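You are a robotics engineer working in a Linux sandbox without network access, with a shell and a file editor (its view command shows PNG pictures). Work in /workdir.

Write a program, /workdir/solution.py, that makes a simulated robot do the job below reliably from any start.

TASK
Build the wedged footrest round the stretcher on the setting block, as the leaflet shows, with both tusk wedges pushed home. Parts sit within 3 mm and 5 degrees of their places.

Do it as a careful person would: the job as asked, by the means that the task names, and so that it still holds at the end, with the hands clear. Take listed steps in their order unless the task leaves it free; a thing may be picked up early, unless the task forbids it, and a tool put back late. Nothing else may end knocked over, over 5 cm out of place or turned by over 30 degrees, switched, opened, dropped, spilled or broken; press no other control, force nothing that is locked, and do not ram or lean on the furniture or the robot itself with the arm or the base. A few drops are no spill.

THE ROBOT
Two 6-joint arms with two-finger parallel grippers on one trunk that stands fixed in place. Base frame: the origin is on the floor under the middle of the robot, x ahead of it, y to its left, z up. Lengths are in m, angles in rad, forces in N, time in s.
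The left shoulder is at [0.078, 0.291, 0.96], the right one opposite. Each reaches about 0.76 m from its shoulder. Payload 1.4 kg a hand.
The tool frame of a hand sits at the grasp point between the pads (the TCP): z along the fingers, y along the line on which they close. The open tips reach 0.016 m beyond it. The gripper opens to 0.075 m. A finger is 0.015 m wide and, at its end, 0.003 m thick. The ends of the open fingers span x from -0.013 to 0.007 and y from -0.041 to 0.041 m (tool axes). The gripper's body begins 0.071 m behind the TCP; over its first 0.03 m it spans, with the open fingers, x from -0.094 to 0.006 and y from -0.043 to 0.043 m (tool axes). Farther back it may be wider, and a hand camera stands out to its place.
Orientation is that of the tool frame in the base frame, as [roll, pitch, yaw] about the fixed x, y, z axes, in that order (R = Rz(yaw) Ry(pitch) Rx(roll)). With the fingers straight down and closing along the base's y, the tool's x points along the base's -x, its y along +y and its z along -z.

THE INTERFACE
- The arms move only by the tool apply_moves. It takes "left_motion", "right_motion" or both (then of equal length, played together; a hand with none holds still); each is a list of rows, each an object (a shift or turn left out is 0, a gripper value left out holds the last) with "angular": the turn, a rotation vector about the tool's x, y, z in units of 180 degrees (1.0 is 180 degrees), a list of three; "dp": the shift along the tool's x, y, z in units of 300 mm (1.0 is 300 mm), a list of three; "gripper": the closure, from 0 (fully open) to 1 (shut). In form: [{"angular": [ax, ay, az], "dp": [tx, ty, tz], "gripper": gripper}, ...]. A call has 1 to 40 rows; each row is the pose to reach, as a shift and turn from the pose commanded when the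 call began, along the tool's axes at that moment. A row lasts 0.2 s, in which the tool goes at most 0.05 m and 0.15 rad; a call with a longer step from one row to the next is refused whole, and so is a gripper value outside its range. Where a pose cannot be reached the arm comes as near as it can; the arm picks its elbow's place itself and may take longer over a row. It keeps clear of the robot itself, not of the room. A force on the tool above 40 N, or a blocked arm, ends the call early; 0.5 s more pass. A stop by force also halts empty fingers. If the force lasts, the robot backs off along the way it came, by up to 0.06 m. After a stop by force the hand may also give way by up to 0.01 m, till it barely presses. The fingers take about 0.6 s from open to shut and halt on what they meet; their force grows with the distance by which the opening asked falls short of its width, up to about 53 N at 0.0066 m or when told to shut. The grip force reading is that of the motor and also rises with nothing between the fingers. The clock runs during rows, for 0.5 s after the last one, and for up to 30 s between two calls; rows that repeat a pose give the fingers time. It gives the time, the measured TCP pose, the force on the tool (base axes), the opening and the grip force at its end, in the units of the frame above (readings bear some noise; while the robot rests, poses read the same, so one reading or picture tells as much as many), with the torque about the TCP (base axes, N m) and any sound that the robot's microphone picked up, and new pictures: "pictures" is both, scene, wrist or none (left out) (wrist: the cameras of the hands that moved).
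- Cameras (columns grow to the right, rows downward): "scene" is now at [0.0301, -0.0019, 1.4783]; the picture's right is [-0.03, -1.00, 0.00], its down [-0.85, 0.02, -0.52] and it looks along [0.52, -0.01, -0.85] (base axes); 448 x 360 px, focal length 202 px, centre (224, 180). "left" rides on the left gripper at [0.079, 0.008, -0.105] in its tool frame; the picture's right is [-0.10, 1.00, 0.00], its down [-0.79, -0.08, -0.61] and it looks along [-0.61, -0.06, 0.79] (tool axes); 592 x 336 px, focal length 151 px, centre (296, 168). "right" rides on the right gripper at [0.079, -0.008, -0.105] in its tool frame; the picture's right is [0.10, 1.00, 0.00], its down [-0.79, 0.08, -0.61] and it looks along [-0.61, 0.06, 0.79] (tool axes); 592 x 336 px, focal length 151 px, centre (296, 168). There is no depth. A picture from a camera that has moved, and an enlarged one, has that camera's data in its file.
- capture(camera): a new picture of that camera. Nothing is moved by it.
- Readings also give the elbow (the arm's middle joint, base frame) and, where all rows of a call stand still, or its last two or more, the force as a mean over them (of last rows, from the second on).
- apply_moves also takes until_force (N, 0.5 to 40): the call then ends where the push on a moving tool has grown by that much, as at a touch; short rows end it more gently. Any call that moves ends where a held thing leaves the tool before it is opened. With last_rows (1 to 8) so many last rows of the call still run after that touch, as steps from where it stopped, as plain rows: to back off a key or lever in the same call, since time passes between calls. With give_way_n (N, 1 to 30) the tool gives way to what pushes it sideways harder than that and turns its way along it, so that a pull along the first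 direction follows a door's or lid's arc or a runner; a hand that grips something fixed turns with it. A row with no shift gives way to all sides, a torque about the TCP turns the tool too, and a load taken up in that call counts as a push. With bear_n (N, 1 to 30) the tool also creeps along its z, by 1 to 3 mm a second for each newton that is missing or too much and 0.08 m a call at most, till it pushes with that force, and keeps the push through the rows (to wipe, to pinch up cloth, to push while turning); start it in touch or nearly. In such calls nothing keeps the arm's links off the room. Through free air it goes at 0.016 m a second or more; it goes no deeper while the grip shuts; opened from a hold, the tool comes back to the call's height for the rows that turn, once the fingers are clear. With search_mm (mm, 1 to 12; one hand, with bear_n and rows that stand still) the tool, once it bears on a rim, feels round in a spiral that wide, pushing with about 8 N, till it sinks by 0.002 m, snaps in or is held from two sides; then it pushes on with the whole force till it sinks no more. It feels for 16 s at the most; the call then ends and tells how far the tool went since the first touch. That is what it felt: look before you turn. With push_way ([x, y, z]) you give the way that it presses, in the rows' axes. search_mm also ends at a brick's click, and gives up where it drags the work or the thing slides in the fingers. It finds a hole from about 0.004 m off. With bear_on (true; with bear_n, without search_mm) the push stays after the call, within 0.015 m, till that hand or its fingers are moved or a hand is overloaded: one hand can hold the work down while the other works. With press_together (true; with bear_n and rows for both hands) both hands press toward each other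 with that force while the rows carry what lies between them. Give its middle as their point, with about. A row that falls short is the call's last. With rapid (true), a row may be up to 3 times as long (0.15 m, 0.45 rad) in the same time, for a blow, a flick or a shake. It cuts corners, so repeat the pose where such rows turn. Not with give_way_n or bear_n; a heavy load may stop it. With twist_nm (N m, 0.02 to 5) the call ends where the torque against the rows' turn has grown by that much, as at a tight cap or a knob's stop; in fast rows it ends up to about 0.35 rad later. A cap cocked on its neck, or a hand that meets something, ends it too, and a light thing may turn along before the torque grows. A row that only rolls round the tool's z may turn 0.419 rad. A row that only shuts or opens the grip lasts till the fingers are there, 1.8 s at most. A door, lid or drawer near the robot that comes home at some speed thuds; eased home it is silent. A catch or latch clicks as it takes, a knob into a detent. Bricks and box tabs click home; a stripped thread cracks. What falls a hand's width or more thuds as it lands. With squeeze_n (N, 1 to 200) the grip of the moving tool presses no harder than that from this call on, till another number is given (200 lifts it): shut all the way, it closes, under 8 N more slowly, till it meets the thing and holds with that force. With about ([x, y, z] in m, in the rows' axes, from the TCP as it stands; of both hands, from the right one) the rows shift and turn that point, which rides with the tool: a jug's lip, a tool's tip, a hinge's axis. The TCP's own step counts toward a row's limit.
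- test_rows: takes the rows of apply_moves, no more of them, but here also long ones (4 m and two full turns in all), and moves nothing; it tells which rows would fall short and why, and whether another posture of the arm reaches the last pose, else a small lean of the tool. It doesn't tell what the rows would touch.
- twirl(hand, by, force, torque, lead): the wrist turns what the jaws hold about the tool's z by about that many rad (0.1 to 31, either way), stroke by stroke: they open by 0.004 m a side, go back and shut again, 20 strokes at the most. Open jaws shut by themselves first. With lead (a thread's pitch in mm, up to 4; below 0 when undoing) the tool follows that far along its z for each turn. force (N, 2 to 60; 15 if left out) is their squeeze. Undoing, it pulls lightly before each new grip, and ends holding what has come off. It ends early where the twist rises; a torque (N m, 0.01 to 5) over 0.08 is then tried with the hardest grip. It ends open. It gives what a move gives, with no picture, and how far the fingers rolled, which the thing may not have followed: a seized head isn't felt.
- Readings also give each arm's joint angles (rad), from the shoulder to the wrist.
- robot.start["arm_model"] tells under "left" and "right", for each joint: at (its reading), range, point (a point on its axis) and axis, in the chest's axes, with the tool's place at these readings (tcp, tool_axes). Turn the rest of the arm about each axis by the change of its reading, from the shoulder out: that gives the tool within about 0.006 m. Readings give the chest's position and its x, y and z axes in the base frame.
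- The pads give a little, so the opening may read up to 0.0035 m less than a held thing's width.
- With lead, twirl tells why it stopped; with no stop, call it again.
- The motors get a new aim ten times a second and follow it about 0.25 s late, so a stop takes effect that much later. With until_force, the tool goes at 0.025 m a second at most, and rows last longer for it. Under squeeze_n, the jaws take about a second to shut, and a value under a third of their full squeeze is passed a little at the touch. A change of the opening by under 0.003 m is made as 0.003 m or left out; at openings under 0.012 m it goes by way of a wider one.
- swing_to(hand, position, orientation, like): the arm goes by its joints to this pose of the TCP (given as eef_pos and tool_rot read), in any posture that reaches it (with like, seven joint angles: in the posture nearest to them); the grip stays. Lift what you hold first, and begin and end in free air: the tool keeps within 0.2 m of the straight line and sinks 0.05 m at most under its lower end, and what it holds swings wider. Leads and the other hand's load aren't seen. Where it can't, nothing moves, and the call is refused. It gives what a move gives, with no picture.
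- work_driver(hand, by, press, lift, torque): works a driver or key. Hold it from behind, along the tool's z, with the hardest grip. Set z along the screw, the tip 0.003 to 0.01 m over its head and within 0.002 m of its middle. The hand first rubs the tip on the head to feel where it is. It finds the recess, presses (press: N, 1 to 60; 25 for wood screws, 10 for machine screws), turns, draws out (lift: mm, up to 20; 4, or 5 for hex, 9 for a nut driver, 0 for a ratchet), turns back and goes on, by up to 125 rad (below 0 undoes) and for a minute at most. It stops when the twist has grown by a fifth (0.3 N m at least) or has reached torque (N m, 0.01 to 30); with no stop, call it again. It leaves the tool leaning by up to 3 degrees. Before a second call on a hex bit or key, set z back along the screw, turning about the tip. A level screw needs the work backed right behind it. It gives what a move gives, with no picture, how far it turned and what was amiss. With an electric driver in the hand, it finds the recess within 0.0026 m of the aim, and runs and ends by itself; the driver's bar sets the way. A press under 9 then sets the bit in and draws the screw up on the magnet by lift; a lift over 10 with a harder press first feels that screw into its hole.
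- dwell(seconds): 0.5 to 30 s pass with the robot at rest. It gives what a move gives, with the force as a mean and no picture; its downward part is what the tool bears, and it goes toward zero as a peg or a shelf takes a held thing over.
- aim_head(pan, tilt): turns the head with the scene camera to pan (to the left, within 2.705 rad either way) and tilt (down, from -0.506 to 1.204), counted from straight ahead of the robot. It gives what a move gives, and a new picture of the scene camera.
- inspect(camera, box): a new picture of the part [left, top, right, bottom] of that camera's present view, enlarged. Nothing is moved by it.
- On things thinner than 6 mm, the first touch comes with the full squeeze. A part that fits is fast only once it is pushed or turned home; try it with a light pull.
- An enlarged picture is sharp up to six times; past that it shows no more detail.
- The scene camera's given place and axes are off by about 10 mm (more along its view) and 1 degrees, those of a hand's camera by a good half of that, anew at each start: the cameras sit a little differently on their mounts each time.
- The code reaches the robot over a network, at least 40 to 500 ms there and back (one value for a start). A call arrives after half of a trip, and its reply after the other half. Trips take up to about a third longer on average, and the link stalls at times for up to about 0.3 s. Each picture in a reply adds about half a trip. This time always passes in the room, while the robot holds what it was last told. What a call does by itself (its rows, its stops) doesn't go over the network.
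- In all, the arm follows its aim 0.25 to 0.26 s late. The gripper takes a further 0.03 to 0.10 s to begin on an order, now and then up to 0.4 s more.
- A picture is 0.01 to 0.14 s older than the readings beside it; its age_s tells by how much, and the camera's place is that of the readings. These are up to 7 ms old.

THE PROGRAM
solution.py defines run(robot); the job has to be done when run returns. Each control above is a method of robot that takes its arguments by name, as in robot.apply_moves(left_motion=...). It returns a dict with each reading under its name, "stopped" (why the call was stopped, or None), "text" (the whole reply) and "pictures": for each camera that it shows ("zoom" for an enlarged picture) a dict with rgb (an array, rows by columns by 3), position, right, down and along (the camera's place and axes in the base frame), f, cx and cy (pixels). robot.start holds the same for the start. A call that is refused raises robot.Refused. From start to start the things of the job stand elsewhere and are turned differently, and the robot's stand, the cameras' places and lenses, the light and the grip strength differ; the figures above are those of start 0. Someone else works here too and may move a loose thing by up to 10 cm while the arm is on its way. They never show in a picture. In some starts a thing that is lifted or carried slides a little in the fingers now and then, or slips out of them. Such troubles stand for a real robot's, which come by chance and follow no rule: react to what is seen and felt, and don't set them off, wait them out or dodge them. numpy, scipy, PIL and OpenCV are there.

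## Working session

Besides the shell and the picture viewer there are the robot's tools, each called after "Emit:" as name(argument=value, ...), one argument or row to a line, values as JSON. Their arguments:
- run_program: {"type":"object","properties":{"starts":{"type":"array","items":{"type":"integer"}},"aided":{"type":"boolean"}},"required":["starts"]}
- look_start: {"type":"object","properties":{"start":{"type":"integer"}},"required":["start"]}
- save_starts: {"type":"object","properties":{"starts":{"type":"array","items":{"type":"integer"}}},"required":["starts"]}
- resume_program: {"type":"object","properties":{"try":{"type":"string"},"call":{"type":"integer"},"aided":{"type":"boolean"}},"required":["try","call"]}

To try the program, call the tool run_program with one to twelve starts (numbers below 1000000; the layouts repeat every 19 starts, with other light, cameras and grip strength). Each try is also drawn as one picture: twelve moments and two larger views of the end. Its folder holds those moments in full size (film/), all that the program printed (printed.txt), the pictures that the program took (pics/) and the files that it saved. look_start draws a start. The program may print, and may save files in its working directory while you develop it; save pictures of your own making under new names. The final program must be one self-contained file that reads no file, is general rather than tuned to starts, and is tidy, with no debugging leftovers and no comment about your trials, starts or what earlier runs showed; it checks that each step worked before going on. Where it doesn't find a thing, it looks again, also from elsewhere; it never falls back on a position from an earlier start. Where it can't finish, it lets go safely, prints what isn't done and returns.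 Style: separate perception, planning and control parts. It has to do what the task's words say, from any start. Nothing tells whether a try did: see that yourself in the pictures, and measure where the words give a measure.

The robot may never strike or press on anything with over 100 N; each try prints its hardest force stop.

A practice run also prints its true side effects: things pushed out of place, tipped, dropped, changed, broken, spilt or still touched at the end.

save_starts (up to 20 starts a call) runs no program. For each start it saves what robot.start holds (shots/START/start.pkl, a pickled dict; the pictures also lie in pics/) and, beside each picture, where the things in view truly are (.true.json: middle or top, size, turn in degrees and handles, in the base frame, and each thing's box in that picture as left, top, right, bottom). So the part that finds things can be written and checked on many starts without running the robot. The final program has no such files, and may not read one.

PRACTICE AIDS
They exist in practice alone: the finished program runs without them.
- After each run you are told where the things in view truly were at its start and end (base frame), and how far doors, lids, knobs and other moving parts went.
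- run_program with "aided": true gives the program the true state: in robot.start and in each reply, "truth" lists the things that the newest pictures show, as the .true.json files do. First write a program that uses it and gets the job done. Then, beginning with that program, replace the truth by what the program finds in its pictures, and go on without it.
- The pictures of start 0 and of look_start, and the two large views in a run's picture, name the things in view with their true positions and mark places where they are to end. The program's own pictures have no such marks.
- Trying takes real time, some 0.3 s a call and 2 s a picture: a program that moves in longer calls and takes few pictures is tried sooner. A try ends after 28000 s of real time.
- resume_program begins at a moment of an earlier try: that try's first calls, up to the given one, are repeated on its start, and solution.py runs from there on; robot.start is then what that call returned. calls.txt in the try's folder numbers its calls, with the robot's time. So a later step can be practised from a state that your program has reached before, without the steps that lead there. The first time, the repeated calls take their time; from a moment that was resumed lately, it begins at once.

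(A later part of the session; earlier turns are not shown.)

```bash
cd /workdir; cat src/p_plan.py
```

```text
# ======================================================================================
# Planning: grips and ways
# ======================================================================================

PAD = 8 * MM
TRAVEL_HEIGHT = 0.905
LEAST_ROOM = 0.08
TAKE_LEANS = np.array([0, 6, -6, 12, -12, 18, -18, 24, -24]) * DEG
LEG_RUN = 60 * MM
LEG_WAY = Shape(grain=50).add_box((-10, 74), (-68, 68), (-70, 60))


def grips_of(kind):
    """All the tool's poses on a part of this kind, in the part's axes, and how far off the best hold each is."""
    yaw = 0 if kind.across is Y else np.pi / 2
    grips = [pose(hold, hand_turn(yaw + flip, tilt)) @ pose(-PAD * Z) for hold in kind.holds
             for flip in ([0, np.pi] if kind.turns == 1 else [0]) for tilt in np.arange(-90, 91, 10) * DEG]
    grips = np.array(grips)
    return grips, np.linalg.norm((grips @ pose(PAD * Z))[:, :3, 3] - kind.holds[0], axis=1)


def fill_in(corners, stride=12 * MM):
    """The poses along straight ways from corner to corner."""
    poses = list(corners[:1])
    for start, end in zip(corners, corners[1:]):
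        poses += between(start, end, int(np.linalg.norm(end[:3, 3] - start[:3, 3]) / stride) + 1)
    return np.array(poses)


class Move:
    """How a part gets to a goal: by which arm and grip, and by which shifts it leaves its place.

    For the arm to reach so far, the hand may have to lean about the part's long axis: then take differs
    from grip (both are in the part's axes), or the part arrives turned by lean.
    """

    def __init__(self, part, arm, take, grip, way_out, goal, lean, cost):
        self.part, self.arm, self.take, self.grip = part, arm, take, grip
        self.way_out, self.goal, self.lean, self.cost = way_out, goal, lean, cost

    def is_awkward(self):
        return np.linalg.norm(self.lean) > 7 * DEG or abs(self.grip[0, 3]) > 90 * MM


class Planner:
    def __init__(self, rig, bench):
        self.rig, self.bench, self.trunk = rig, bench, Frame(np.eye(4), TRUNK)

    def hand_gap(self, arm, angles, opening, things):
        """For each set of angles, how much room the arm has beyond a margin that grows away from the fingertips."""
        frames = arm.frames(angles)
        hand = np.vstack([PALM.skin, apply(arm.camera.local, CAMERA.skin),
                          *(shape.skin + sign * opening / 2 * Y for sign, shape in FINGERS.items())])
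        links = [apply(frames[:, index], link.shape.skin) for index, link in enumerate(arm.links, 1)]
        points = np.concatenate([apply(frames[:, 6], hand), *links[1:]], axis=1)
        margins = np.full(points.shape[1], 12 * MM)
        margins[:len(hand)] = 1.2 * MM + 0.04 * (16 * MM - hand[:, 2])
        return (np.minimum(gaps(points, [*things, self.trunk]), points[..., 2] - TABLE) - margins).min(axis=1)

    def climb(self, arm, tool, shifts, top=TRAVEL_HEIGHT):
        """The tool's corners through the shifts and then up to the top, drawn in as far as the arm needs."""
        corners = [tool] + [shifted(tool, shift) for shift in shifts]
        inward = unit((arm.chain.base[:3, 3] - tool[:3, 3]) * (1, 1, 0))
        up = max(top - corners[-1][2, 3], 20 * MM) * Z
        tops = np.array([shifted(corners[-1], up + pull * inward) for pull in np.arange(0, 0.1, 0.01)])
        return corners + [tops[np.argmax(arm.angles_for(tops)[1] > LEAST_ROOM)]]

    def is_clear(self, arm, corners, opening, things):
        angles, room = arm.angles_for(fill_in(corners))
        return room.min() > LEAST_ROOM and self.hand_gap(arm, angles, opening, things).min() > 0

    def ways_out(self, part, things):
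        """The shifts by which the part can leave its place: straight up, or first aside."""
        load = np.vstack([apply(other.world, other.shape.skin) for other in self.bench.with_riders(part)])
        things = [thing for thing in things if not thing.rides_on(part) and thing is not part.parent]
        needed = min(3 * MM, gaps(load, things).min() - 0.5 * MM)
        height = (30 if part.parent is None else 40) * MM * Z

        def is_free(way, room_above):
            shifts = fill_in([pose(shift) for shift in (0 * Z, *way, way[-1] + 0.06 * Z)], 8 * MM)[:, :3, 3]
            least = gaps(load + shifts[:, None], things).min(axis=1)
            return least.min() > needed and least[-8:].min() > room_above

        if is_free([height], needed):
            return [[height]]
        ways = []
        for angle in np.arange(16) * np.pi / 8:
            asides = (distance * rotation(angle * Z) @ part.world[:3, 0] + 4 * MM * Z for distance in np.arange(15, 240, 15) * MM)
            ways += itertools.islice((way for way in ([4 * MM * Z, aside, aside + height] for aside in asides)
                                      if is_free(way, 8 * MM)), 1)
        return sorted(ways, key=lambda way: np.linalg.norm(way[-1]))

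    def plan(self, part, goal, way_in, arms=None, things=None, leans=(0,)):
        """The handiest move of the part to the goal pose among the things, or None."""
        kind, start, count = part.kind, part.world, len(part.kind.symmetries)
        things = self.bench.things() if things is None else things
        others = [thing for thing in things if not thing.rides_on(part)]
        grips, off_centre = grips_of(kind)
        take_leans = TAKE_LEANS if kind in (RAIL, TREAD) else (0,)
        options = []
        for arm in arms or self.rig.arms:
            takes, take_costs = self.stances(arm, start, kind, grips, take_leans, 30 * MM)
            gives, give_costs = self.stances(arm, goal, kind, grips, leans, way_in[-1][2])
            totals = take_costs.min(axis=1) + give_costs.min(axis=1) + off_centre * 25
            options += [(totals[index], arm, grips[index], takes[index], take_costs[index], gives[index], give_costs[index])
                        for index in np.flatnonzero(np.isfinite(totals))]
        ways_out = self.ways_out(part, things) if options else []

        def handy(arm, tools, costs, opening, obstacles):
            ranked = np.argsort(costs)[:min(14, np.isfinite(costs).sum())]
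            return ranked[self.hand_gap(arm, arm.angles_for(tools[ranked])[0], opening, obstacles) > 0]

        best, least = None, np.inf
        for total, arm, grip, takes, take_costs, gives, give_costs in sorted(options, key=lambda option: option[0]):
            if total > least - 0.05 or not ways_out:
                break
            take_options = handy(arm, takes, take_costs, kind.opening, things)
            give = next((index for index in (handy(arm, gives, give_costs, kind.width + 6 * MM, others) if len(take_options) else ())
                         if self.is_clear(arm, self.climb(arm, gives[index], way_in), kind.width, others)
                         and self.is_clear(arm, self.climb(arm, gives[index], [20 * MM * Z]), kind.width + 6 * MM, others)),
                        None)
            take, way_out = next(((index, way) for index in (() if give is None else take_options)
                                  if self.is_clear(arm, self.climb(arm, takes[index], [30 * MM * Z]), kind.opening, things)
                                  for way in ways_out
                                  if self.is_clear(arm, self.climb(arm, takes[index], way), kind.width, others)), (None, None))
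            cost = np.inf if take is None else total + take_costs[take] - take_costs.min() + give_costs[give] - give_costs.min()
            if cost < least:
                own, other = kind.symmetries[take % count], kind.symmetries[give % count]
                best, least = Move(part, arm, inverse(start) @ takes[take], own @ grip, way_out,
                                   goal @ other @ inverse(own), leans[give // count] * goal[:3, 0], cost), cost
        return best

    def stances(self, arm, place, kind, grips, leans, rise):
        """For each grip, the tool's poses on a part at this place, and how awkward each is for the arm."""
        places = [turned_about(place, place[:3, 3], lean * place[:3, 0]) @ kind.symmetries for lean in leans]
        tools = np.concatenate(places) @ grips[:, None]
        room = np.minimum(arm.angles_for(tools)[1], arm.angles_for(pose(rise * Z) @ tools)[1])
        tilt = np.arctan2(-tools[..., 2, 0], -tools[..., 2, 2])
        costs = np.abs(tilt - 10 * DEG) + 4 * np.maximum(0.4 - room, 0) + 25 * np.repeat(np.abs(leans), len(kind.symmetries))
        return tools, np.where((room > LEAST_ROOM) & (np.abs(tilt) < 75 * DEG), costs, np.inf)

    def plan_fitting(self, part, end, side, things=None):
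        """The move that brings a part to its seat or, if it is a leg, before its tenon."""
        kind, goal = part.kind, self.bench.stretcher.world @ place_of(part.kind, end, side)
        if kind is LEG:
            outward = LEG_RUN * goal[:3, 0]
            return self.plan(part, goal, [outward, outward + 30 * MM * Z], [self.rig.arms[end > 0]], things)
        leans = np.array([0, 2, 4, 6, 9]) * DEG if kind in (RAIL, TREAD) else (0,)
        move = self.plan(part, shifted(goal, kind.drop * Z), [(kind.rise - kind.drop + 12 * MM) * Z], things=things, leans=leans)
        if move:
            move.goal = shifted(move.goal, -kind.drop * Z)
        return move

    def is_handy(self, part, end, side):
        move = self.plan_fitting(part, end, side)
        return move is not None and not move.is_awkward()

    def to_come(self, kinds):
        """The parts of these kinds as they will stand in the footrest."""
        return [Frame(place_of(*seat), seat[0].shape, self.bench.stretcher) for seat in SEATS if seat[0] in kinds]

    def site(self):
        """The room that the legs need to slide on."""
        return [Frame(place_of(LEG, end), LEG_WAY, self.bench.stretcher) for end in SIGNS]

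    def can_serve(self, parts, seats, things=None):
        """Whether the parts can be shared out so that one can be brought to each seat."""
        possible = functools.cache(lambda part, seat: self.plan_fitting(part, *seat[1:], things) is not None)
        return any(all(map(possible, order, seats)) for order in itertools.permutations(parts))

    def can_take(self, part, things=None):
        leans = TAKE_LEANS if part.kind in (RAIL, TREAD) else (0,)
        return self.plan(part, part.world, [30 * MM * Z], things=things, leans=leans) is not None

    def stays_handy(self, part):
        """Whether the part, or what it holds, can still be taken when the footrest has grown beside it."""
        things = [thing for thing in self.bench.things() if thing not in self.bench.loose(LEG)]
        if part.kind is not HOLDER:
            return self.can_take(part, things + self.to_come((LEG, WEDGE, RAIL, TREAD)))
        return all(self.can_serve([rider for rider in self.bench.loose(kind) if rider.parent is part],
                                  [seat for seat in SEATS if seat[0] is kind and not self.bench.is_done(*seat)],
                                  things + self.to_come(earlier))
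                   for kind, earlier in ((WEDGE, [LEG]), (PEG, [LEG, WEDGE, RAIL])))

    def in_the_way(self, part):
        return gaps(apply(part.world, part.shape.skin), self.site()).min() < 7 * MM

    def free_spots(self, part):
        """Poses on the bare table, clear of all things and of the site, the nearest first.

        The peg holder is no part of the footrest, so it gets only as far as a nudge.
        """
        start, nudge = part.world, part.kind is HOLDER
        reach, pitch, turns = (38 * MM, 6 * MM, np.arange(-20, 21, 4)) if nudge else (0.6, 25 * MM, np.arange(-90, 90, 15))
        shifts = np.arange(-(reach // pitch), reach // pitch + 1) * pitch
        steps = np.array([step for step in itertools.product(shifts, shifts, turns * DEG) if np.hypot(*step[:2]) < reach])
        steps = steps[np.argsort(np.hypot(steps[:, 0], steps[:, 1]) + 0.06 * np.abs(steps[:, 2]))]
        spots = axis_turns(2, steps[:, 2]) @ pose(turn=start[:3, :3])
        spots[:, :3, 3] = np.c_[start[:2, 3] + steps[:, :2], np.full(len(steps), start[2, 3])]
        outline = np.unique(np.round(part.shape.skin * (1, 1, 0) / (10 * MM)), axis=0, return_index=True)[1]
        points = apply(spots, part.shape.skin[outline])
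        table = self.bench.table
        cells = np.clip(np.round(table.cells(points)).astype(int), 0, (len(table.YS) - 1, len(table.XS) - 1))
        on_table = table.bare[cells[..., 1], cells[..., 0]].min(axis=1) > (0 if nudge else 15 * MM)
        spots, points = spots[on_table | nudge], points[on_table | nudge]
        others = [thing for thing in self.bench.things() if not thing.rides_on(part)] + self.site()
        others += [] if nudge else self.to_come([TREAD])
        clear = gaps(points, others).min(axis=1) if len(spots) else np.zeros(0)
        for least in (12 * MM, 8 * MM, 4 * MM) if nudge else (30 * MM, 15 * MM):
            yield from spots[clear > least]

    def plan_shift(self, part, good):
        """A move of the part to a free spot, for which good() holds when the part lies there."""
        start, tried = part.local, []
        apart = 12 * MM if part.kind is HOLDER else 45 * MM
        for spot in self.free_spots(part) if self.can_take(part) else ():
            ends = apply(spot, part.shape.box_corners())
            if any(np.abs(ends - other).max() < apart for other in tried):
                continue
            tried.append(ends)
            part.local = spot
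            suits = good()
            part.local = start
            move = suits and self.plan(part, spot, [30 * MM * Z])
            if move or len(tried) > 150:
                return move or None
        return None

    def route(self, arm, tool, opening):
        """Joint angles that lead the arm, with what it holds, to the tool pose."""
        end, room = arm.angles_for(tool)
        if room < 0:
            raise Trouble(f"the {arm.side} arm does not reach that far")
        held = self.bench.with_riders(arm.hand)
        things = [thing for thing in self.bench.things() if thing not in held] + self.rig.other(arm).all_parts()
        load = [apply(inverse(arm.hand.world) @ part.world, part.shape.skin[::3]) for part in held]

        def slack(vias):
            corners = [arm.angles, *vias, end]
            angles = np.vstack([np.linspace(a, b, int(np.abs(b - a).max() / 0.06) + 2) for a, b in zip(corners, corners[1:])])
            tools = arm.frames(angles)[:, 6]
            free = self.hand_gap(arm, angles, opening, things)
            for skin in load:
                points = apply(tools, skin)
                free = np.minimum(free, np.minimum(gaps(points, [*things, self.trunk]), points[..., 2] - TABLE).min(axis=1))
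            way = np.r_[0, np.cumsum(np.linalg.norm(np.diff(tools[:, :3, 3], axis=0), axis=1))]
            wanted = np.minimum(np.minimum(free[0] + 0.1 * way, free[-1] + 0.1 * (way[-1] - way)) - 3 * MM, 18 * MM)
            return (free - wanted).min(), (free - min(free[0], free[-1], 3 * MM)).min()

        random, best = np.random.default_rng(0), (-np.inf, None)
        ends = arm.frames(np.array([arm.angles, end]))[:, 6]
        for attempt in range(150):
            vias = []
            if attempt:
                shifts = random.uniform((-0.12, -0.06, 0), (0.03, 0.06, 0.14), (2, 3)) * min(1, 0.3 + attempt / 15)
                vias, room = arm.angles_for(np.array([shifted(*pair) for pair in zip(ends, shifts)]))
                if room.min() < LEAST_ROOM:
                    continue
            spare, least = slack(vias)
            if spare >= 0:
                return [*vias, end]
            if least >= -1 * MM and spare > best[0]:
                best = spare, [*vias, end]
        if best[1] is None:
            raise Trouble(f"no free way for the {arm.side} arm")
        return best[1]
```

```bash
cd /workdir; cat src/r_skill.py src/s_job.py
```

```text
# ======================================================================================
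# Control: taking, carrying and seating parts
# ======================================================================================

class Skills:
    def __init__(self, rig, bench, eyes, planner):
        self.rig, self.bench, self.eyes, self.planner = rig, bench, eyes, planner

    def go(self, arm, tool, opening=None):
        route = self.planner.route(arm, tool, max(arm.opening, opening or 0))
        self.rig.travel({arm: route}, opening)

    @staticmethod
    def resting_pose(arm):
        return pose((0.15, arm.sign * 0.55, 1.0), hand_turn(arm.sign * 60 * DEG, 0))

    def park(self, arm):
        if np.linalg.norm(difference(self.resting_pose(arm), arm.hand.world)[:3]) > 0.05:
            self.go(arm, self.resting_pose(arm))

    @staticmethod
    def corners(*things):
        return np.vstack([apply(thing.world, thing.shape.box_corners()) for thing in things])

    def follow(self, arm, corners):
        """Along the corners: slowly while near things, faster on the last stretch."""
        arm.lag = np.zeros(6)
        for corner in corners[:-1]:
            self.rig.move({arm: corner}, 6 * MM)
        self.rig.move({arm: corners[-1]}, 20 * MM)

    def lower(self, arm, tool, heights, tolerance):
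        """Down through the heights over the tool pose; it stays at the last one till the hand is on its line."""
        for index, height in enumerate([*heights, *[heights[-1]] * 5]):
            if index >= len(heights) and arm.miss(shifted(tool, height * Z)) < tolerance:
                break
            too_low = arm.hand.world[2, 3] < tool[2, 3] + height - 1.5 * MM
            self.rig.move({arm: shifted(tool, height * Z)}, 4 * MM, FREE if index < len(heights) or too_low else LEVEL)

    def pick(self, move):
        arm, part, kind = move.arm, move.part, move.part.kind
        base = part.parent or part
        self.go(arm, self.planner.climb(arm, part.world @ move.grip, [30 * MM * Z])[-1], kind.opening)
        self.eyes.look(arm, self.corners(base, part), doubts={base: 3})
        above = self.corners(part)[:, 2].max() - apply(part.world @ move.grip, 16 * MM * Z)[2]
        self.rig.move({arm: shifted(part.world @ move.grip, (above + 12 * MM) * Z)}, 15 * MM)
        self.eyes.look(arm, self.corners(base, part), [self.corners(part)] if base is not part else [])
        self.lower(arm, part.world @ move.grip, [above + 5 * MM], 1.5 * MM)
        self.lower(arm, part.world @ move.grip, [4 * MM, 0], 1.0 * MM)
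        self.rig.set_opening([arm], 0)
        if not -4.5 * MM < arm.opening - kind.width < 2 * MM:
            raise Trouble(f"the fingers missed the {kind.name}")
        self.take_over(arm, part)
        self.follow(arm, self.planner.climb(arm, arm.hand.world, move.way_out, self.carry_height(arm))[1:])
        self.eyes.look(arm, self.corners(part), doubts={part: 3})

    def take_over(self, arm, part):
        """The part rides in the hand from now on, flat between the pads."""
        part.attach(arm.hand)
        across = part.local[:3, :3] @ part.kind.across
        if part.kind is PEG:
            across = unit(Y - part.local[:3, 2] * part.local[1, 2])
        local = turned_about(part.local, np.zeros(3), np.cross(across, Y) * np.sign(across[1]))
        part.local, arm.held = shifted(local, -local[1, 3] * Y), part

    def carry_height(self, arm):
        hanging = arm.hand.world[2, 3] - self.corners(arm.held)[:, 2].min()
        return max(TRAVEL_HEIGHT, TABLE + 0.095 + hanging)

    def release(self, arms, parent=None):
        """Stop pushing, then open the fingers a little."""
        opening = max(arm.opening for arm in arms) + 8 * MM
        for arm in arms:
            arm.held.attach(parent)
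            arm.held, arm.lag = None, np.zeros(6)
        self.rig.move({arm: arm.hand.world for arm in arms}, 5 * MM, HELD)
        self.rig.set_opening(arms, opening)

    def withdraw(self, arm):
        self.follow(arm, self.planner.climb(arm, arm.hand.world, [30 * MM * Z])[1:])

    def stand(self, arm, place, anchor=None):
        """Bring the held part down on the table at the place, which may be given in an anchor's axes."""
        part = arm.held
        tool = lambda: (anchor.world @ place if anchor else place) @ inverse(part.local)
        near = [part, anchor] if anchor else [part]
        self.go(arm, self.planner.climb(arm, tool(), [30 * MM * Z], tool()[2, 3] + 0.09)[-1])
        self.eyes.look(arm, self.corners(*near), doubts={part: 2})
        self.rig.move({arm: shifted(tool(), 16 * MM * Z)}, 10 * MM)
        self.eyes.look(arm, self.corners(*near), scene=bool(anchor))
        self.lower(arm, tool(), [10 * MM, 6 * MM, 3 * MM], 0.8 * MM)
        for _ in range(4):
            self.rig.move({arm: shifted(tool(), -2 * MM * Z)}, 2 * MM)
            if arm.hand.world[2, 3] < tool()[2, 3] + 0.7 * MM:
                break

    def leg_pose(self, arm, seat, out, stretcher=None):
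        """The tool pose with the held leg so far out from its seat."""
        stretcher = self.bench.stretcher.world if stretcher is None else stretcher
        return stretcher @ shifted(seat, np.sign(seat[0, 3]) * out * X) @ inverse(arm.held.local)

    def leg_error(self, arm, seat):
        error = difference(inverse(self.bench.stretcher.world) @ arm.held.world, seat)
        return np.r_[error[0] * np.sign(seat[0, 3]), error[1:]]

    def slide(self, tools, squeeze=0, free=LEVEL):
        """Move legs that stand on the table, bearing on it lightly and toward the stretcher's middle."""
        middle = self.bench.stretcher.world[:3, 3]
        forces = {arm: -0.9 * Z + squeeze * unit((middle - arm.held.world[:3, 3]) * (1, 1, 0)) for arm in tools}
        for arm, tool in tools.items():
            if arm.hand.world[2, 3] > tool[2, 3] + 0.8 * MM:
                arm.lag[2] -= 1.5 * MM
        self.rig.move(tools, 3 * MM, free, forces)

    def thread_leg(self, arm, seat):
        """Stand the held leg before the tenon and slide it over the tenon's end."""
        stretcher, leg = self.bench.stretcher, arm.held
        self.stand(arm, shifted(seat, np.sign(seat[0, 3]) * 60 * MM * X), stretcher)
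        for attempt in range(5):
            for out in (57, 55):
                self.slide({arm: self.leg_pose(arm, seat, out * MM)})
            self.eyes.look(arm, self.corners(leg, stretcher), slack=1.5, scene=True)
            for _ in range(5):
                error = self.leg_error(arm, seat)
                print('LINE', error * [1e3, 1e3, 1e3, 57.3, 57.3, 57.3])
                if abs(error[1]) < 0.7 * MM and error[2] < 0.9 * MM:
                    break
                self.slide({arm: self.leg_pose(arm, seat, 54 * MM)})
            for out in (51, 48, 44, 40):
                self.slide({arm: self.leg_pose(arm, seat, out * MM)})
                print('STEP', self.leg_error(arm, seat) * [1e3, 1e3, 1e3, 57.3, 57.3, 57.3])
            self.eyes.look(arm, self.corners(leg, stretcher), doubts={stretcher: 4}, slack=1.5, scene=True)
            print('THREAD', self.leg_error(arm, seat) * [1e3, 1e3, 1e3, 57.3, 57.3, 57.3])
            if self.leg_error(arm, seat)[0] < 46 * MM:
                return
            arm.lag[:2] = 0
        raise Trouble("a leg does not go on its tenon")

    def close_legs(self, seats, home):
        """Both hands slide their legs up to the shoulders, and leave the stretcher at its home."""
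        stretcher, axis = self.bench.stretcher, home[:3, 0]

        def astray():
            return axis @ (stretcher.world[:3, 3] - home[:3, 3])

        def tools(out):
            centred = shifted(stretcher.world, -astray() * axis)
            return {arm: self.leg_pose(arm, seat, out, centred) for arm, seat in seats.items()}

        for out in (32, 24, 16, 8, 3):
            self.slide(tools(out * MM))
        for attempt in range(5):
            for _ in range(3):
                self.slide(tools(0), 4 + attempt)
                common = np.mean([arm.lag[:3] @ axis for arm in seats])
                for arm in seats:
                    arm.lag[:3] += (common - arm.lag[:3] @ axis) * axis
            for arm in seats:
                self.eyes.look(arm, self.corners(arm.held, stretcher), doubts={stretcher: 4}, slack=2, scene=True)
                print('CLOSE', arm.side, self.leg_error(arm, seats[arm]) * [1e3, 1e3, 1e3, 57.3, 57.3, 57.3], astray() * 1e3)
            if abs(astray()) < 1.2 * MM and all(self.leg_error(arm, seat)[0] < 1 * MM for arm, seat in seats.items()):
                break
        self.release(list(seats), stretcher)
        for arm in seats:
            self.withdraw(arm)
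            self.eyes.look(arm, self.corners(*self.bench.all(LEG)), doubts={leg: 3 for leg in self.bench.all(LEG)}, scene=True)
            print('LEGS', [leg.local[:3, 3] * 1e3 for leg in self.bench.all(LEG)], astray() * 1e3)

    def insert(self, move, seat):
        """Lower the held part into its seat, which is given in the stretcher's axes."""
        arm, part, kind, stretcher = move.arm, move.part, move.part.kind, self.bench.stretcher

        def tool(height=0):
            place = stretcher.world @ seat
            place = turned_about(place, place[:3, 3] + (kind.rise + kind.shape.low[2]) * Z, move.lean)
            return shifted(place @ inverse(part.local), height * Z)

        def errors():
            return difference(inverse(stretcher.world) @ part.world, seat)

        def look(**options):
            site = apply(stretcher.world @ seat, kind.shape.box_corners())
            close = [np.vstack([site, self.corners(part)])] if kind in (WEDGE, PEG) else []
            self.eyes.look(arm, self.corners(part, stretcher, *self.bench.all(LEG)), close, **options)
            print('INS', kind.name, errors() * [1e3, 1e3, 1e3, 57.3, 57.3, 57.3])

        self.go(arm, self.planner.climb(arm, tool(), [(kind.rise + 14 * MM) * Z])[-1])
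        look(doubts={part: 2})
        self.rig.move({arm: tool(kind.rise + 13 * MM)}, 6 * MM)
        look(scene=True)
        self.lower(arm, tool(kind.rise), [9 * MM, 6 * MM, 3 * MM], 0.7 * MM)
        look(scene=True)
        for height in np.arange(kind.rise, -8 * MM, -5 * MM):
            self.rig.move({arm: tool(height)}, 2 * MM, 0.5 * LEVEL)
            print('   down', round(height * 1e3), errors() * [1e3, 1e3, 1e3, 57.3, 57.3, 57.3], arm.force)
        look(slack=2, scene=True)
        if kind is WEDGE:
            arm.lag = np.zeros(6)
            for force in (6, 12, 18, 24):
                self.rig.move({arm: tool(0)}, 6 * MM, HELD, {arm: -force * Z})
                print('   push', force, errors() * [1e3, 1e3, 1e3, 57.3, 57.3, 57.3], arm.force)
                look(slack=4, scene=True)
        self.release([arm], stretcher)
        self.withdraw(arm)
        look(doubts={part: 4}, scene=True)


# ======================================================================================
# Planning: the steps of the leaflet
# ======================================================================================

class Job:
    TRIES = 5

    def __init__(self, robot):
        self.rig, self.bench = Rig(robot), Bench()
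        self.eyes, self.planner = Eyes(self.rig, self.bench), Planner(self.rig, self.bench)
        self.skills = Skills(self.rig, self.bench, self.eyes, self.planner)

    def prepare(self):
        bench = self.bench
        for arm in self.rig.arms:
            self.eyes.calibrate(arm)
        self.rig.travel({arm: [arm.angles_for(self.skills.resting_pose(arm))[0]] for arm in self.rig.arms})
        self.eyes.aim_head()
        bench.table = self.eyes.map_table()
        bench.leaflets = bench.table.find_leaflets()
        self.seek([part for part in bench.parts if part.parent is None])
        self.eyes.level_head(bench.table)
        if bench.stretcher.world[0, 1] < 0:
            bench.stretcher.local = bench.stretcher.local @ STRETCHER.symmetries[1]
        bench.block.local = bench.stretcher.world
        bench.table.mark_bare(bench.parts)

    def seek(self, missing):
        missing = find_parts(self.bench.table, missing, self.bench.things())
        if missing:
            raise Trouble(f"the {missing[0].name} is not to be seen")

    def take_stock(self):
        """With both hands out of the way, see where everything is now."""
        bench = self.bench
        for arm in self.rig.arms:
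            self.skills.retire(arm)
        bench.table = self.eyes.map_table()
        self.seek(self.eyes.review(bench.table, [part for part in bench.parts if part.parent is None]))
        bench.table.mark_bare(bench.parts)

    def shift(self, part, good):
        """Put a part down elsewhere, so that good() holds. Tells whether there was such a spot."""
        move = self.planner.plan_shift(part, good)
        if move:
            self.skills.pick(move)
            self.skills.put_down(move.arm, move.goal)
        return move is not None

    def clear_site(self):
        planner = self.planner
        for part in (*self.bench.loose(RAIL), *self.bench.loose(TREAD), self.bench.holder):
            if planner.in_the_way(part) or not planner.stays_handy(part):
                if not self.shift(part, lambda: planner.stays_handy(part)) and planner.in_the_way(part):
                    if not self.shift(part, lambda: True):
                        raise Trouble(f"the {part.name} can't be got out of the way")

    def choose(self, kind, end, side):
        """The handiest move of a loose part to this seat. If there is none that is handy, a part is first laid better."""
        planner, parts = self.planner, self.bench.loose(kind)
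        later = [seat for seat in SEATS[SEATS.index((kind, end, side)) + 1:] if seat[0] is kind and not self.bench.is_done(*seat)]
        moves = sorted(filter(None, (planner.plan_fitting(part, end, side) for part in parts)), key=lambda move: move.cost)
        handy = [move for move in moves if not move.is_awkward()]
        if handy:
            return next((move for move in handy
                         if planner.can_serve([part for part in parts if part is not move.part], later)), handy[0])
        for part in parts:
            if self.shift(part.parent or part, lambda: planner.is_handy(part, end, side)):
                moves = list(filter(None, [planner.plan_fitting(part, end, side)]))
                break
        if not moves:
            raise Trouble(f"there is no way to bring a {kind.name} to its place")
        return moves[0]

    def fit_legs(self):
        self.clear_site()
        seats = {}
        for arm in self.rig.arms:
            move = self.choose(LEG, -arm.sign, 0)
            seats[arm] = inverse(self.bench.stretcher.world) @ move.goal
            self.skills.pick(move)
            self.skills.thread_leg(arm, seats[arm])
        self.skills.close_legs(seats)

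    def fit(self, kind, end, side):
        if kind is LEG:
            self.fit_legs()
        else:
            move = self.choose(kind, end, side)
            seat = inverse(self.bench.stretcher.world) @ move.goal
            self.skills.pick(move)
            self.skills.insert(move, seat)
        if not self.bench.is_done(kind, end, side):
            raise Trouble(f"a {kind.name} does not sit in its place")

    def build(self):
        self.prepare()
        self.carry_on()

    def carry_on(self):
        for seat in SEATS:
            for attempt in range(self.TRIES):
                try:
                    if attempt:
                        self.take_stock()
                    if not self.bench.is_done(*seat):
                        self.fit(*seat)
                    break
                except Trouble as trouble:
                    print("Trouble:", trouble)
            else:
                raise Trouble("giving up")
        for arm in self.rig.arms:
            self.skills.park(arm)


def run(robot):
    try:
        Job(robot).build()
    except Trouble as trouble:
        print("Not done:", trouble)
```

```bash
cd /workdir; cat dev/build.py dev/rec.py dev/dbg.py dev/t17.py dev/t16.py dev/t20.py dev/lib.py; ls runs; ls runs/011*; python3 dev/t16.py
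```

```text
import sys,os
src=''.join(open(f'/workdir/src/{f}.py').read() for f in open('/workdir/dev/order.txt').read().split() if os.path.exists(f'/workdir/src/{f}.py'))
if 'final' not in sys.argv:
    src+=open('/workdir/dev/rec.py').read()+f"\nAIDED_SURVEY={'aided' in sys.argv}; SHOW_MOVES={'moves' in sys.argv}\n"+open('/workdir/dev/dbg.py').read()
    for a in sys.argv[1:]:
        if a.endswith('.py'): src+=open(a).read()
open('/workdir/solution.py','w').write(src); compile(src,'s','exec'); print(len(src.splitlines()),'lines')


import pickle as _pickle, time as _time, zlib as _zlib
np.set_printoptions(precision=4, suppress=True, linewidth=170)
class Rec:
    """dev only: records every call"""
    def __init__(s, robot):
        s.r=robot; s.start=robot.start; s.Refused=robot.Refused; s.log=[]; s.tag={}; s.note('start',{},robot.start)
    def note(s,name,kw,r):
        d={k:v for k,v in r.items() if k!='pictures'}
        d['pictures']={c:{k:(cv2.imencode('.png',np.ascontiguousarray(v[...,:3]))[1] if k=='rgb' else v) for k,v in p.items()} for c,p in (r.get('pictures') or {}).items()}
        s.log.append(dict(name=name,kw=kw,r=d,tag=dict(getattr(s,'tag',{}))))
    def __getattr__(s,name):
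        f=getattr(s.r,name)
        def call(**kw):
            r=f(**kw); s.note(name,kw,r); return r
        return call
    def save(s): _pickle.dump(s.log,open('log.pkl','wb'))


import sys as _sys, traceback as _tb
_G={}
def _overlay(fit,view):
    im=view.rgb[...,::-1].copy()
    for e in fit.edges:
        if e.view is view and hasattr(e,'found'):
            for p,ww in zip(e.pixels,e.misses(1.2)[1]):
                cv2.circle(im,(int(p[0]*16),int(p[1]*16)),14,(0,200,0) if ww>0.45 else (255,0,255),-1,cv2.LINE_AA,4)
    return im
def _six(d): return np.round(np.r_[d[:3]*1e3,d[3:]/DEG],1)
def _wrap(cls,name,before=None,after=None):
    f=getattr(cls,name)
    def g(self,*a,**k):
        c=before(self,*a,**k) if before else None
        r=f(self,*a,**k)
        if after: after(self,r,c,*a,**k)
        return r
    setattr(cls,name,g)
def _n(): return len(_G['rec'].log)-1
def _save(fit,tag=''):
    ims=[_overlay(fit,v) for v in fit.views]; h=max(i.shape[0] for i in ims)
    cv2.imwrite(f'ov_{_n():04d}{tag}.jpg',np.hstack([np.pad(i,((0,h-i.shape[0]),(0,0),(0,0))) for i in ims]),[cv2.IMWRITE_JPEG_QUALITY,85])
def _after_look(self,lost,t0,arm,*a,**k):
    fit=self.last
    _save(fit)
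    _G.setdefault('looks',[]).append(dict(n=_n(),arm=arm.side,hand=arm.hand.local,mount=arm.camera.local,opening=arm.opening,head=stepped(self.head.local,fit.unknowns[self.head]@fit.state[fit.part_of(self.head)]) if self.head in fit.unknowns else None,
        cams=['scene' if v.camera is self.head else 'hand' for v in fit.views],screens=[[f.world for f in a.all_parts()] for a in self.rig.arms],
        parts=[(p.name,p.world,'hand' if p.parent is arm.hand else 'other' if p.parent is not None and not isinstance(p.parent,Part) else p.parent and p.parent.name) for p in self.bench.parts]))
    sup=' '.join(f'{p.name[:3]}:{fit.support(p)[0]:.2f}/{fit.support(p)[1]}' for p in fit.things if fit.support(p)[1])
    mv=' '.join(f'{f.name[:3]}{_six(difference(f.local,fit.starts[f]))}' for f in fit.unknowns if f.name and np.abs(_six(difference(f.local,fit.starts[f]))).max()>1.2)
    print(f'[{_n()}] look {arm.side[0]} hand{_six(difference(arm.hand.local,fit.starts[arm.hand]))} {sup} | {mv} {'LOST '+str([p.name for p in lost]) if lost else ''} ({_time.time()-t0:.1f}s)')
_wrap(Eyes,'look',lambda *a,**k:_time.time(),_after_look)
def _after_move(self,r,c,tools,*a,**k):
    if _G.get('moves'): print(f'[{_n()}]   move',*[f'{arm.side[0]} err{_six(difference(arm.hand.world,t))} lag{_six(arm.lag)}' for arm,t in tools.items()])
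_wrap(Rig,'move',None,_after_move)
_wrap(Rig,'set_opening',None,lambda s,r,c,arms,o:print(f'[{_n()}] opening',o,[a.opening for a in arms]))
_wrap(Eyes,'calibrate',None,lambda s,r,c,arm:print('mount',arm.side,_six(difference(arm.camera.local,arm.given_mount))))
def _after_plan(self,m,t0,*a,**k):
    part=m.part
    if _G.get('quiet') or not m: return
    t=m and m.part.world@m.grip; g=m and m.goal@m.grip
    print(f'[{_n()}] plan',part.name,np.round(part.world[:3,3]*1e3),m and (m.arm.side,np.round(m.grip[:3,3]*1e3),'tilt',round(np.arctan2(-t[2,0],-t[2,2])/DEG),'yaw',round(yaw_of(t@pose(turn=POINTING_DOWN))/DEG),round(yaw_of(g@pose(turn=POINTING_DOWN))/DEG),'lean',round(np.linalg.norm(m.lean)/DEG),len(m.way_out)),f'({_time.time()-t0:.1f}s)')
_wrap(Job,'choose',lambda *a,**k:_time.time(),_after_plan)
KINDS={'leg board':LEG,'tenoned stretcher':STRETCHER,'notched rail':RAIL,'tread board':TREAD,'peg holder':HOLDER,'tusk wedge':WEDGE,'walnut peg':PEG}
_run=run
def run(robot):
    _sys.stdout=open('dbg.txt','w',buffering=1); _G['rec']=R=Rec(robot); _G['moves']=SHOW_MOVES; t=_time.time()
    try: _run(R)
    except Exception: print(_tb.format_exc())
    finally:
        R.save(); _pickle.dump(_G.get('looks',[]),open('looks.pkl','wb')); print('END',_n(),round(_time.time()-t))
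import json,pickle,time,sys
exec(open('/workdir/solution.py').read())
def layout(s):
    t=json.load(open(f'/workdir/shots/{s}/pics/000_scene.true.json'))['things']
    for h in ('left','right'):
        for x in json.load(open(f'/workdir/shots/{s}/pics/000_{h}.true.json'))['things']:
            if not any(x['centre']==y['centre'] for y in t): t.append(x)
    return t
class Fake:
    def __init__(s,st): s.start=st; s.log=[0]
class FakeTable(TableMap):
    def __init__(s,st):
        P=s.points(0)-st[:3,3]; ok=(P[...,0]>-0.27)&(P[...,0]<0.3)&(P[...,1]>-0.52)&(P[...,1]<0.47)
        s.bare=cv2.distanceTransform(ok.astype(np.uint8),cv2.DIST_L2,3)*s.CELL
def make(s):
    _G['rec']=F=Fake(pickle.load(open(f'/workdir/shots/{s}/start.pkl','rb'))); J=Job(F); b=J.bench; T=layout(s); used=[]
    P=lambda t:upright(t['centre'],t['yaw']*DEG)
    for p in b.parts:
        if p.parent is None:
            c=[t for t in T if KINDS.get(t['name']) is p.kind and t not in used]
            if c: p.local=P(c[0]); used.append(c[0])
            else:
                a,c=[P(t) for t in T if t['name']=='tusk wedge']; p.local=upright(np.r_[(a[:2,3]+c[:2,3])/2-0.0028*a[:2,0],0.749],yaw_of(a))
    st=b.block.local=b.stretcher.world; b.table=FakeTable(st)
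    b.leaflets=[Frame(upright((st[0,3]+0.16,st[1,3],0.74),0),Shape(grain=100).add_solid([(x,y,z) for x,z in ((0,0),(95,275),(200,275),(200,0)) for y in (-250,250)]))]
    b.leaflets=[]
    if s<10:
        L=pickle.load(open(f'/workdir/runs/014_start{s+19}/log.pkl','rb')); D=lambda p:dict(p,rgb=cv2.imdecode(p['rgb'],1)); w=D(L[6]['r']['pictures']['scene']); h=Frame(camera_pose(w))
        b.table=TableMap(View(w,h),[View(D(l['r']['pictures']['zoom']),h) for l in L[7:15]]); b.leaflets=b.table.find_leaflets(); b.table.mark_bare(b.parts)
    def put(arm,goal): m=J.m; print('   SHIFT',m.part.name,arm.side,'lean',round(np.linalg.norm(difference(m.take,m.grip)[3:])/DEG),np.round(m.way_out[-1]*1e3),_six(difference(goal,m.part.world))[[0,1,5]]); m.part.local=goal
    def pick(m): J.m=m
    J.skills.pick=pick; J.skills.put_down=put
    return J
if __name__=='__main__':
  _G['quiet']=True
  for s in map(int,sys.argv[1:]):
    J=make(s); b=J.bench; st=b.stretcher; t0=time.time(); out=[]
    try:
        J.clear_site(); t1=time.time()-t0
        for seat in [SEATS[1],SEATS[0]]+SEATS[2:]:
            m=J.choose(*seat); t=m.part.world@m.grip; m.part.parent=None; m.part.local=m.goal; m.part.attach(st)
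            out.append(f"{seat[0].name[0]}{m.arm.side[0].upper()}{np.arctan2(-t[2,0],-t[2,2])/DEG:.0f}"+(f'/L{np.linalg.norm(m.lean)/DEG:.0f}' if m.lean.any() else '')+(f'/T{np.linalg.norm(difference(m.take,m.grip)[3:])/DEG:.0f}' if np.abs(m.take-m.grip).max()>0.01 else '')+('*' if len(m.way_out)>1 else ''))
    except Trouble as e: out.append(str(e))
    print('layout',s,' '.join(out),f'{t1:.0f}s {time.time()-t0:.0f}s')
exec(open('/workdir/dev/lib.py').read())
class Fake:
    def __init__(s,st): s.start=st
def layout(s):
    t=json.load(open(f'/workdir/shots/{s}/pics/000_scene.true.json'))['things']
    for h in MOUNT:
        for x in json.load(open(f'/workdir/shots/{s}/pics/000_{h}.true.json'))['things']:
            if not any(x['centre']==y['centre'] for y in t): t.append(x)
    return t
if __name__=='__main__':
  for s in range(19):
    t=layout(s); f=lambda n:' '.join(f"({x['centre'][0]*1e3:.0f},{x['centre'][1]*1e3:.0f},{x['yaw']:.0f})" for x in t if x['name']==n)
    print(s,'S',f('tenoned stretcher'),'L',f('leg board'),'R',f('notched rail'),'T',f('tread board'),'H',f('peg holder'),'W',f('tusk wedge'))
exec(open('/workdir/dev/lib.py').read())
L=loadlog(sys.argv[1]); last=None
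for i,l in enumerate(L):
    w=[(t['centre'],t['tilt']) for t in l['r'].get('truth',[]) if t['name']==sys.argv[2] and float(sys.argv[3])<t['centre'][2]<float(sys.argv[4])]
    if w and w!=last: print(i,l['r'].get('clock'),w); last=w
import json,sys,glob,pickle,time,os
for _f in open('/workdir/dev/order.txt').read().split():
    if os.path.exists(f'/workdir/src/{_f}.py'): exec(compile(open(f'/workdir/src/{_f}.py').read(),_f,'exec'))
np.set_printoptions(precision=4, suppress=True, linewidth=160)
_v=open('/workdir/dev/vt.py').read()
exec(_v[_v.index('def load(path)'):].replace("exec(open('/workdir/src/k_kin.py').read())",''))
exec(open('/workdir/dev/aid.py').read())
002_start0
003_start0
004_start0
005_start0
006_start0
006_start1
006_start4
007_start0
007_start1
007_start4
008_start1
009_start0
010_start0
011_start0
012_start0
013_start0
014_start19
014_start20
014_start21
014_start22
014_start23
014_start24
014_start25
014_start26
014_start27
014_start28
calls.txt
dbg.txt
film
film.png
log.pkl
looks.pkl
ov_0007.jpg
ov_0009.jpg
ov_0011.jpg
ov_0018.jpg
ov_0020.jpg
ov_0023.jpg
ov_0032.jpg
ov_0038.jpg
ov_0040.jpg
ov_0042.jpg
ov_0050.jpg
ov_0052.jpg
ov_0055.jpg
ov_0065.jpg
ov_0072.jpg
ov_0082.jpg
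ov_0084.jpg
ov_0089.jpg
ov_0091.jpg
ov_0096.jpg
ov_0098.jpg
ov_0103.jpg
ov_0105.jpg
ov_0110.jpg
ov_0112.jpg
ov_0118.jpg
ov_0122.jpg
ov_0125.jpg
ov_0128.jpg
ov_0136.jpg
ov_0139.jpg
ov_0143.jpg
ov_0150.jpg
ov_0162.jpg
ov_0166.jpg
ov_0170.jpg
ov_0174.jpg
ov_0178.jpg
ov_0185.jpg
ov_0188.jpg
ov_0191.jpg
ov_0199.jpg
ov_0202.jpg
ov_0206.jpg
ov_0212.jpg
ov_0224.jpg
ov_0228.jpg
ov_0232.jpg
ov_0236.jpg
ov_0240.jpg
ov_0247.jpg
ov_0250.jpg
ov_0252.jpg
ov_0261.jpg
ov_0263.jpg
ov_0266.jpg
ov_0276.jpg
ov_0286.jpg
ov_0292.jpg
ov_0294.jpg
ov_0296.jpg
ov_0303.jpg
ov_0305.jpg
ov_0308.jpg
ov_0318.jpg
ov_0328.jpg
ov_0334.jpg
ov_0336.jpg
ov_0339.jpg
ov_0346.jpg
ov_0349.jpg
ov_0353.jpg
ov_0359.jpg
ov_0368.jpg
ov_0375.jpg
ov_0377.jpg
ov_0380.jpg
ov_0387.jpg
ov_0390.jpg
ov_0394.jpg
ov_0405.jpg
ov_0414.jpg
ov_0421.jpg
ov_0424.jpg
ov_0427.jpg
ov_0435.jpg
ov_0438.jpg
ov_0442.jpg
ov_0449.jpg
ov_0458.jpg
ov_0465.jpg
ov_0467.jpg
ov_0470.jpg
ov_0477.jpg
ov_0480.jpg
ov_0484.jpg
ov_0491.jpg
ov_0500.jpg
ov_0507.jpg
ov_0509.jpg
ov_0511.jpg
ov_0518.jpg
ov_0520.jpg
ov_0523.jpg
ov_0531.jpg
ov_0539.jpg
ov_0545.jpg
ov_0547.jpg
ov_0549.jpg
ov_0560.jpg
ov_0562.jpg
ov_0565.jpg
ov_0571.jpg
ov_0579.jpg
ov_0585.jpg
pics
printed.txt
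solution.py
0 S (551,0,-90) L (512,180,-86) (600,-232,-74) R (507,-302,4) (499,-423,148) T (503,277,-5) (491,414,-4) H (412,-80,-81) W (395,27,-81) (430,-194,-81)
1 S (451,50,-90) L (429,239,-106) (473,-190,-69) R (359,-359,162) (344,-264,8) T (410,337,-3) (375,437,8) H (329,-63,-95) W (338,46,-95) (320,-177,-95)
2 S (401,100,-90) L (296,305,-84) (448,-79,-99) R (343,-167,8) (477,-232,-1) T (315,370,-1) (399,516,4) H (298,92,-78) W (276,199,-78) (321,-20,-78)
3 S (551,-150,-90) L (567,29,-94) (563,-381,-80) R (389,-435,59) (609,-158,101) T (481,113,-5) (500,250,6) H (407,-84,-82) W (391,24,-82) (424,-198,-82)
4 S (501,100,-90) L (439,296,-100) (605,-113,-61) R (437,-225,165) (463,-335,-173) T (421,393,-8) (437,497,179) H (382,103,-99) W (399,211,-99) (364,-10,-99)
5 S (451,50,-90) L (420,233,-88) (427,-135,-79) R (373,-253,11) (397,-389,-169) T (490,319,-5) (525,435,9) H (287,-19,-77) W (262,87,-77) (313,-131,-77)
6 S (401,-50,-90) L (387,146,-89) (406,-252,-87) R (402,-345,17) (413,-469,-177) T (338,206,2) (347,351,7) H (275,-13,-122) W (333,79,-122) (215,-111,-122)
7 S (501,0,-90) L (452,230,-98) (555,-211,-98) R (446,-275,0) (519,-409,47) T (416,344,20) (528,112,5) H  W (382,-4,-101) (338,-223,-101)
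8 S (501,0,-90) L (443,186,-100) (466,-184,-91) R (418,-244,9) (626,-427,86) T (423,255,0) (414,345,-5) H (328,-52,-88) W (324,57,-88) (333,-166,-88)
9 S (451,-100,-90) L (534,109,-105) (497,-280,-98) R (378,-371,-12) (423,-528,21) T (403,190,0) (475,292,-11) H (311,-97,-64) W (262,1,-64) (362,-200,-64)
10 S (451,0,-90) L (445,198,-90) (496,-204,-94) R (349,-309,-9) (527,-419,160) T (377,279,-2) (443,405,-11) H (334,25,-118) W (384,122,-118) (281,-77,-118)
11 S (501,50,-90) L (371,199,-88) (410,-175,-62) R (514,-402,20) (409,-276,175) T (467,332,-10) (515,433,179) H (383,37,-91) W (385,146,-91) (381,-78,-91)
12 S (551,0,-90) L (654,176,-86) (555,-235,-52) R (465,-28,-91) (479,-382,-153) T (491,293,0) (563,370,0) H (383,65,-93) W (389,174,-93) (377,-49,-93)
13 S (501,50,-90) L (423,247,-76) (555,-164,-74) R (415,-243,-8) (495,-322,180) T (446,322,0) (453,441,-9) H (372,35,-70) W (335,138,-70) (412,-73,-70)
14 S (551,-50,-90) L (599,147,-84) (508,-287,-57) R (454,12,95) (509,-391,1) T (449,229,3) (484,320,-5) H (345,-44,-91) W (348,65,-91) (342,-159,-91)
15 S (451,-50,-90) L (519,177,-89) (464,-257,-84) R (350,-447,-18) (431,-331,-12) T (381,265,-175) (436,366,-5) H (330,-102,-91) W (332,7,-91) (328,-217,-91)
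16 S (451,-100,-90) L (453,77,-96) (338,-304,-73) R (474,-415,-2) (406,-225,12) T (377,181,-2) (378,268,-2) H (331,-9,-85) W (322,99,-85) (341,-124,-85)
17 S (551,100,-90) L (553,275,-85) (618,-77,-98) R (536,-221,180) (500,-364,11) T (532,389,15) (505,529,-5) H (354,167,-94) W (361,276,-94) (347,52,-94)
18 S (401,0,-90) L (513,176,-95) (466,-206,-54) R (381,-307,6) (329,-365,176) T (398,266,3) (322,363,175) H (221,-117,-87) W (216,-8,-87) (227,-232,-87)
```

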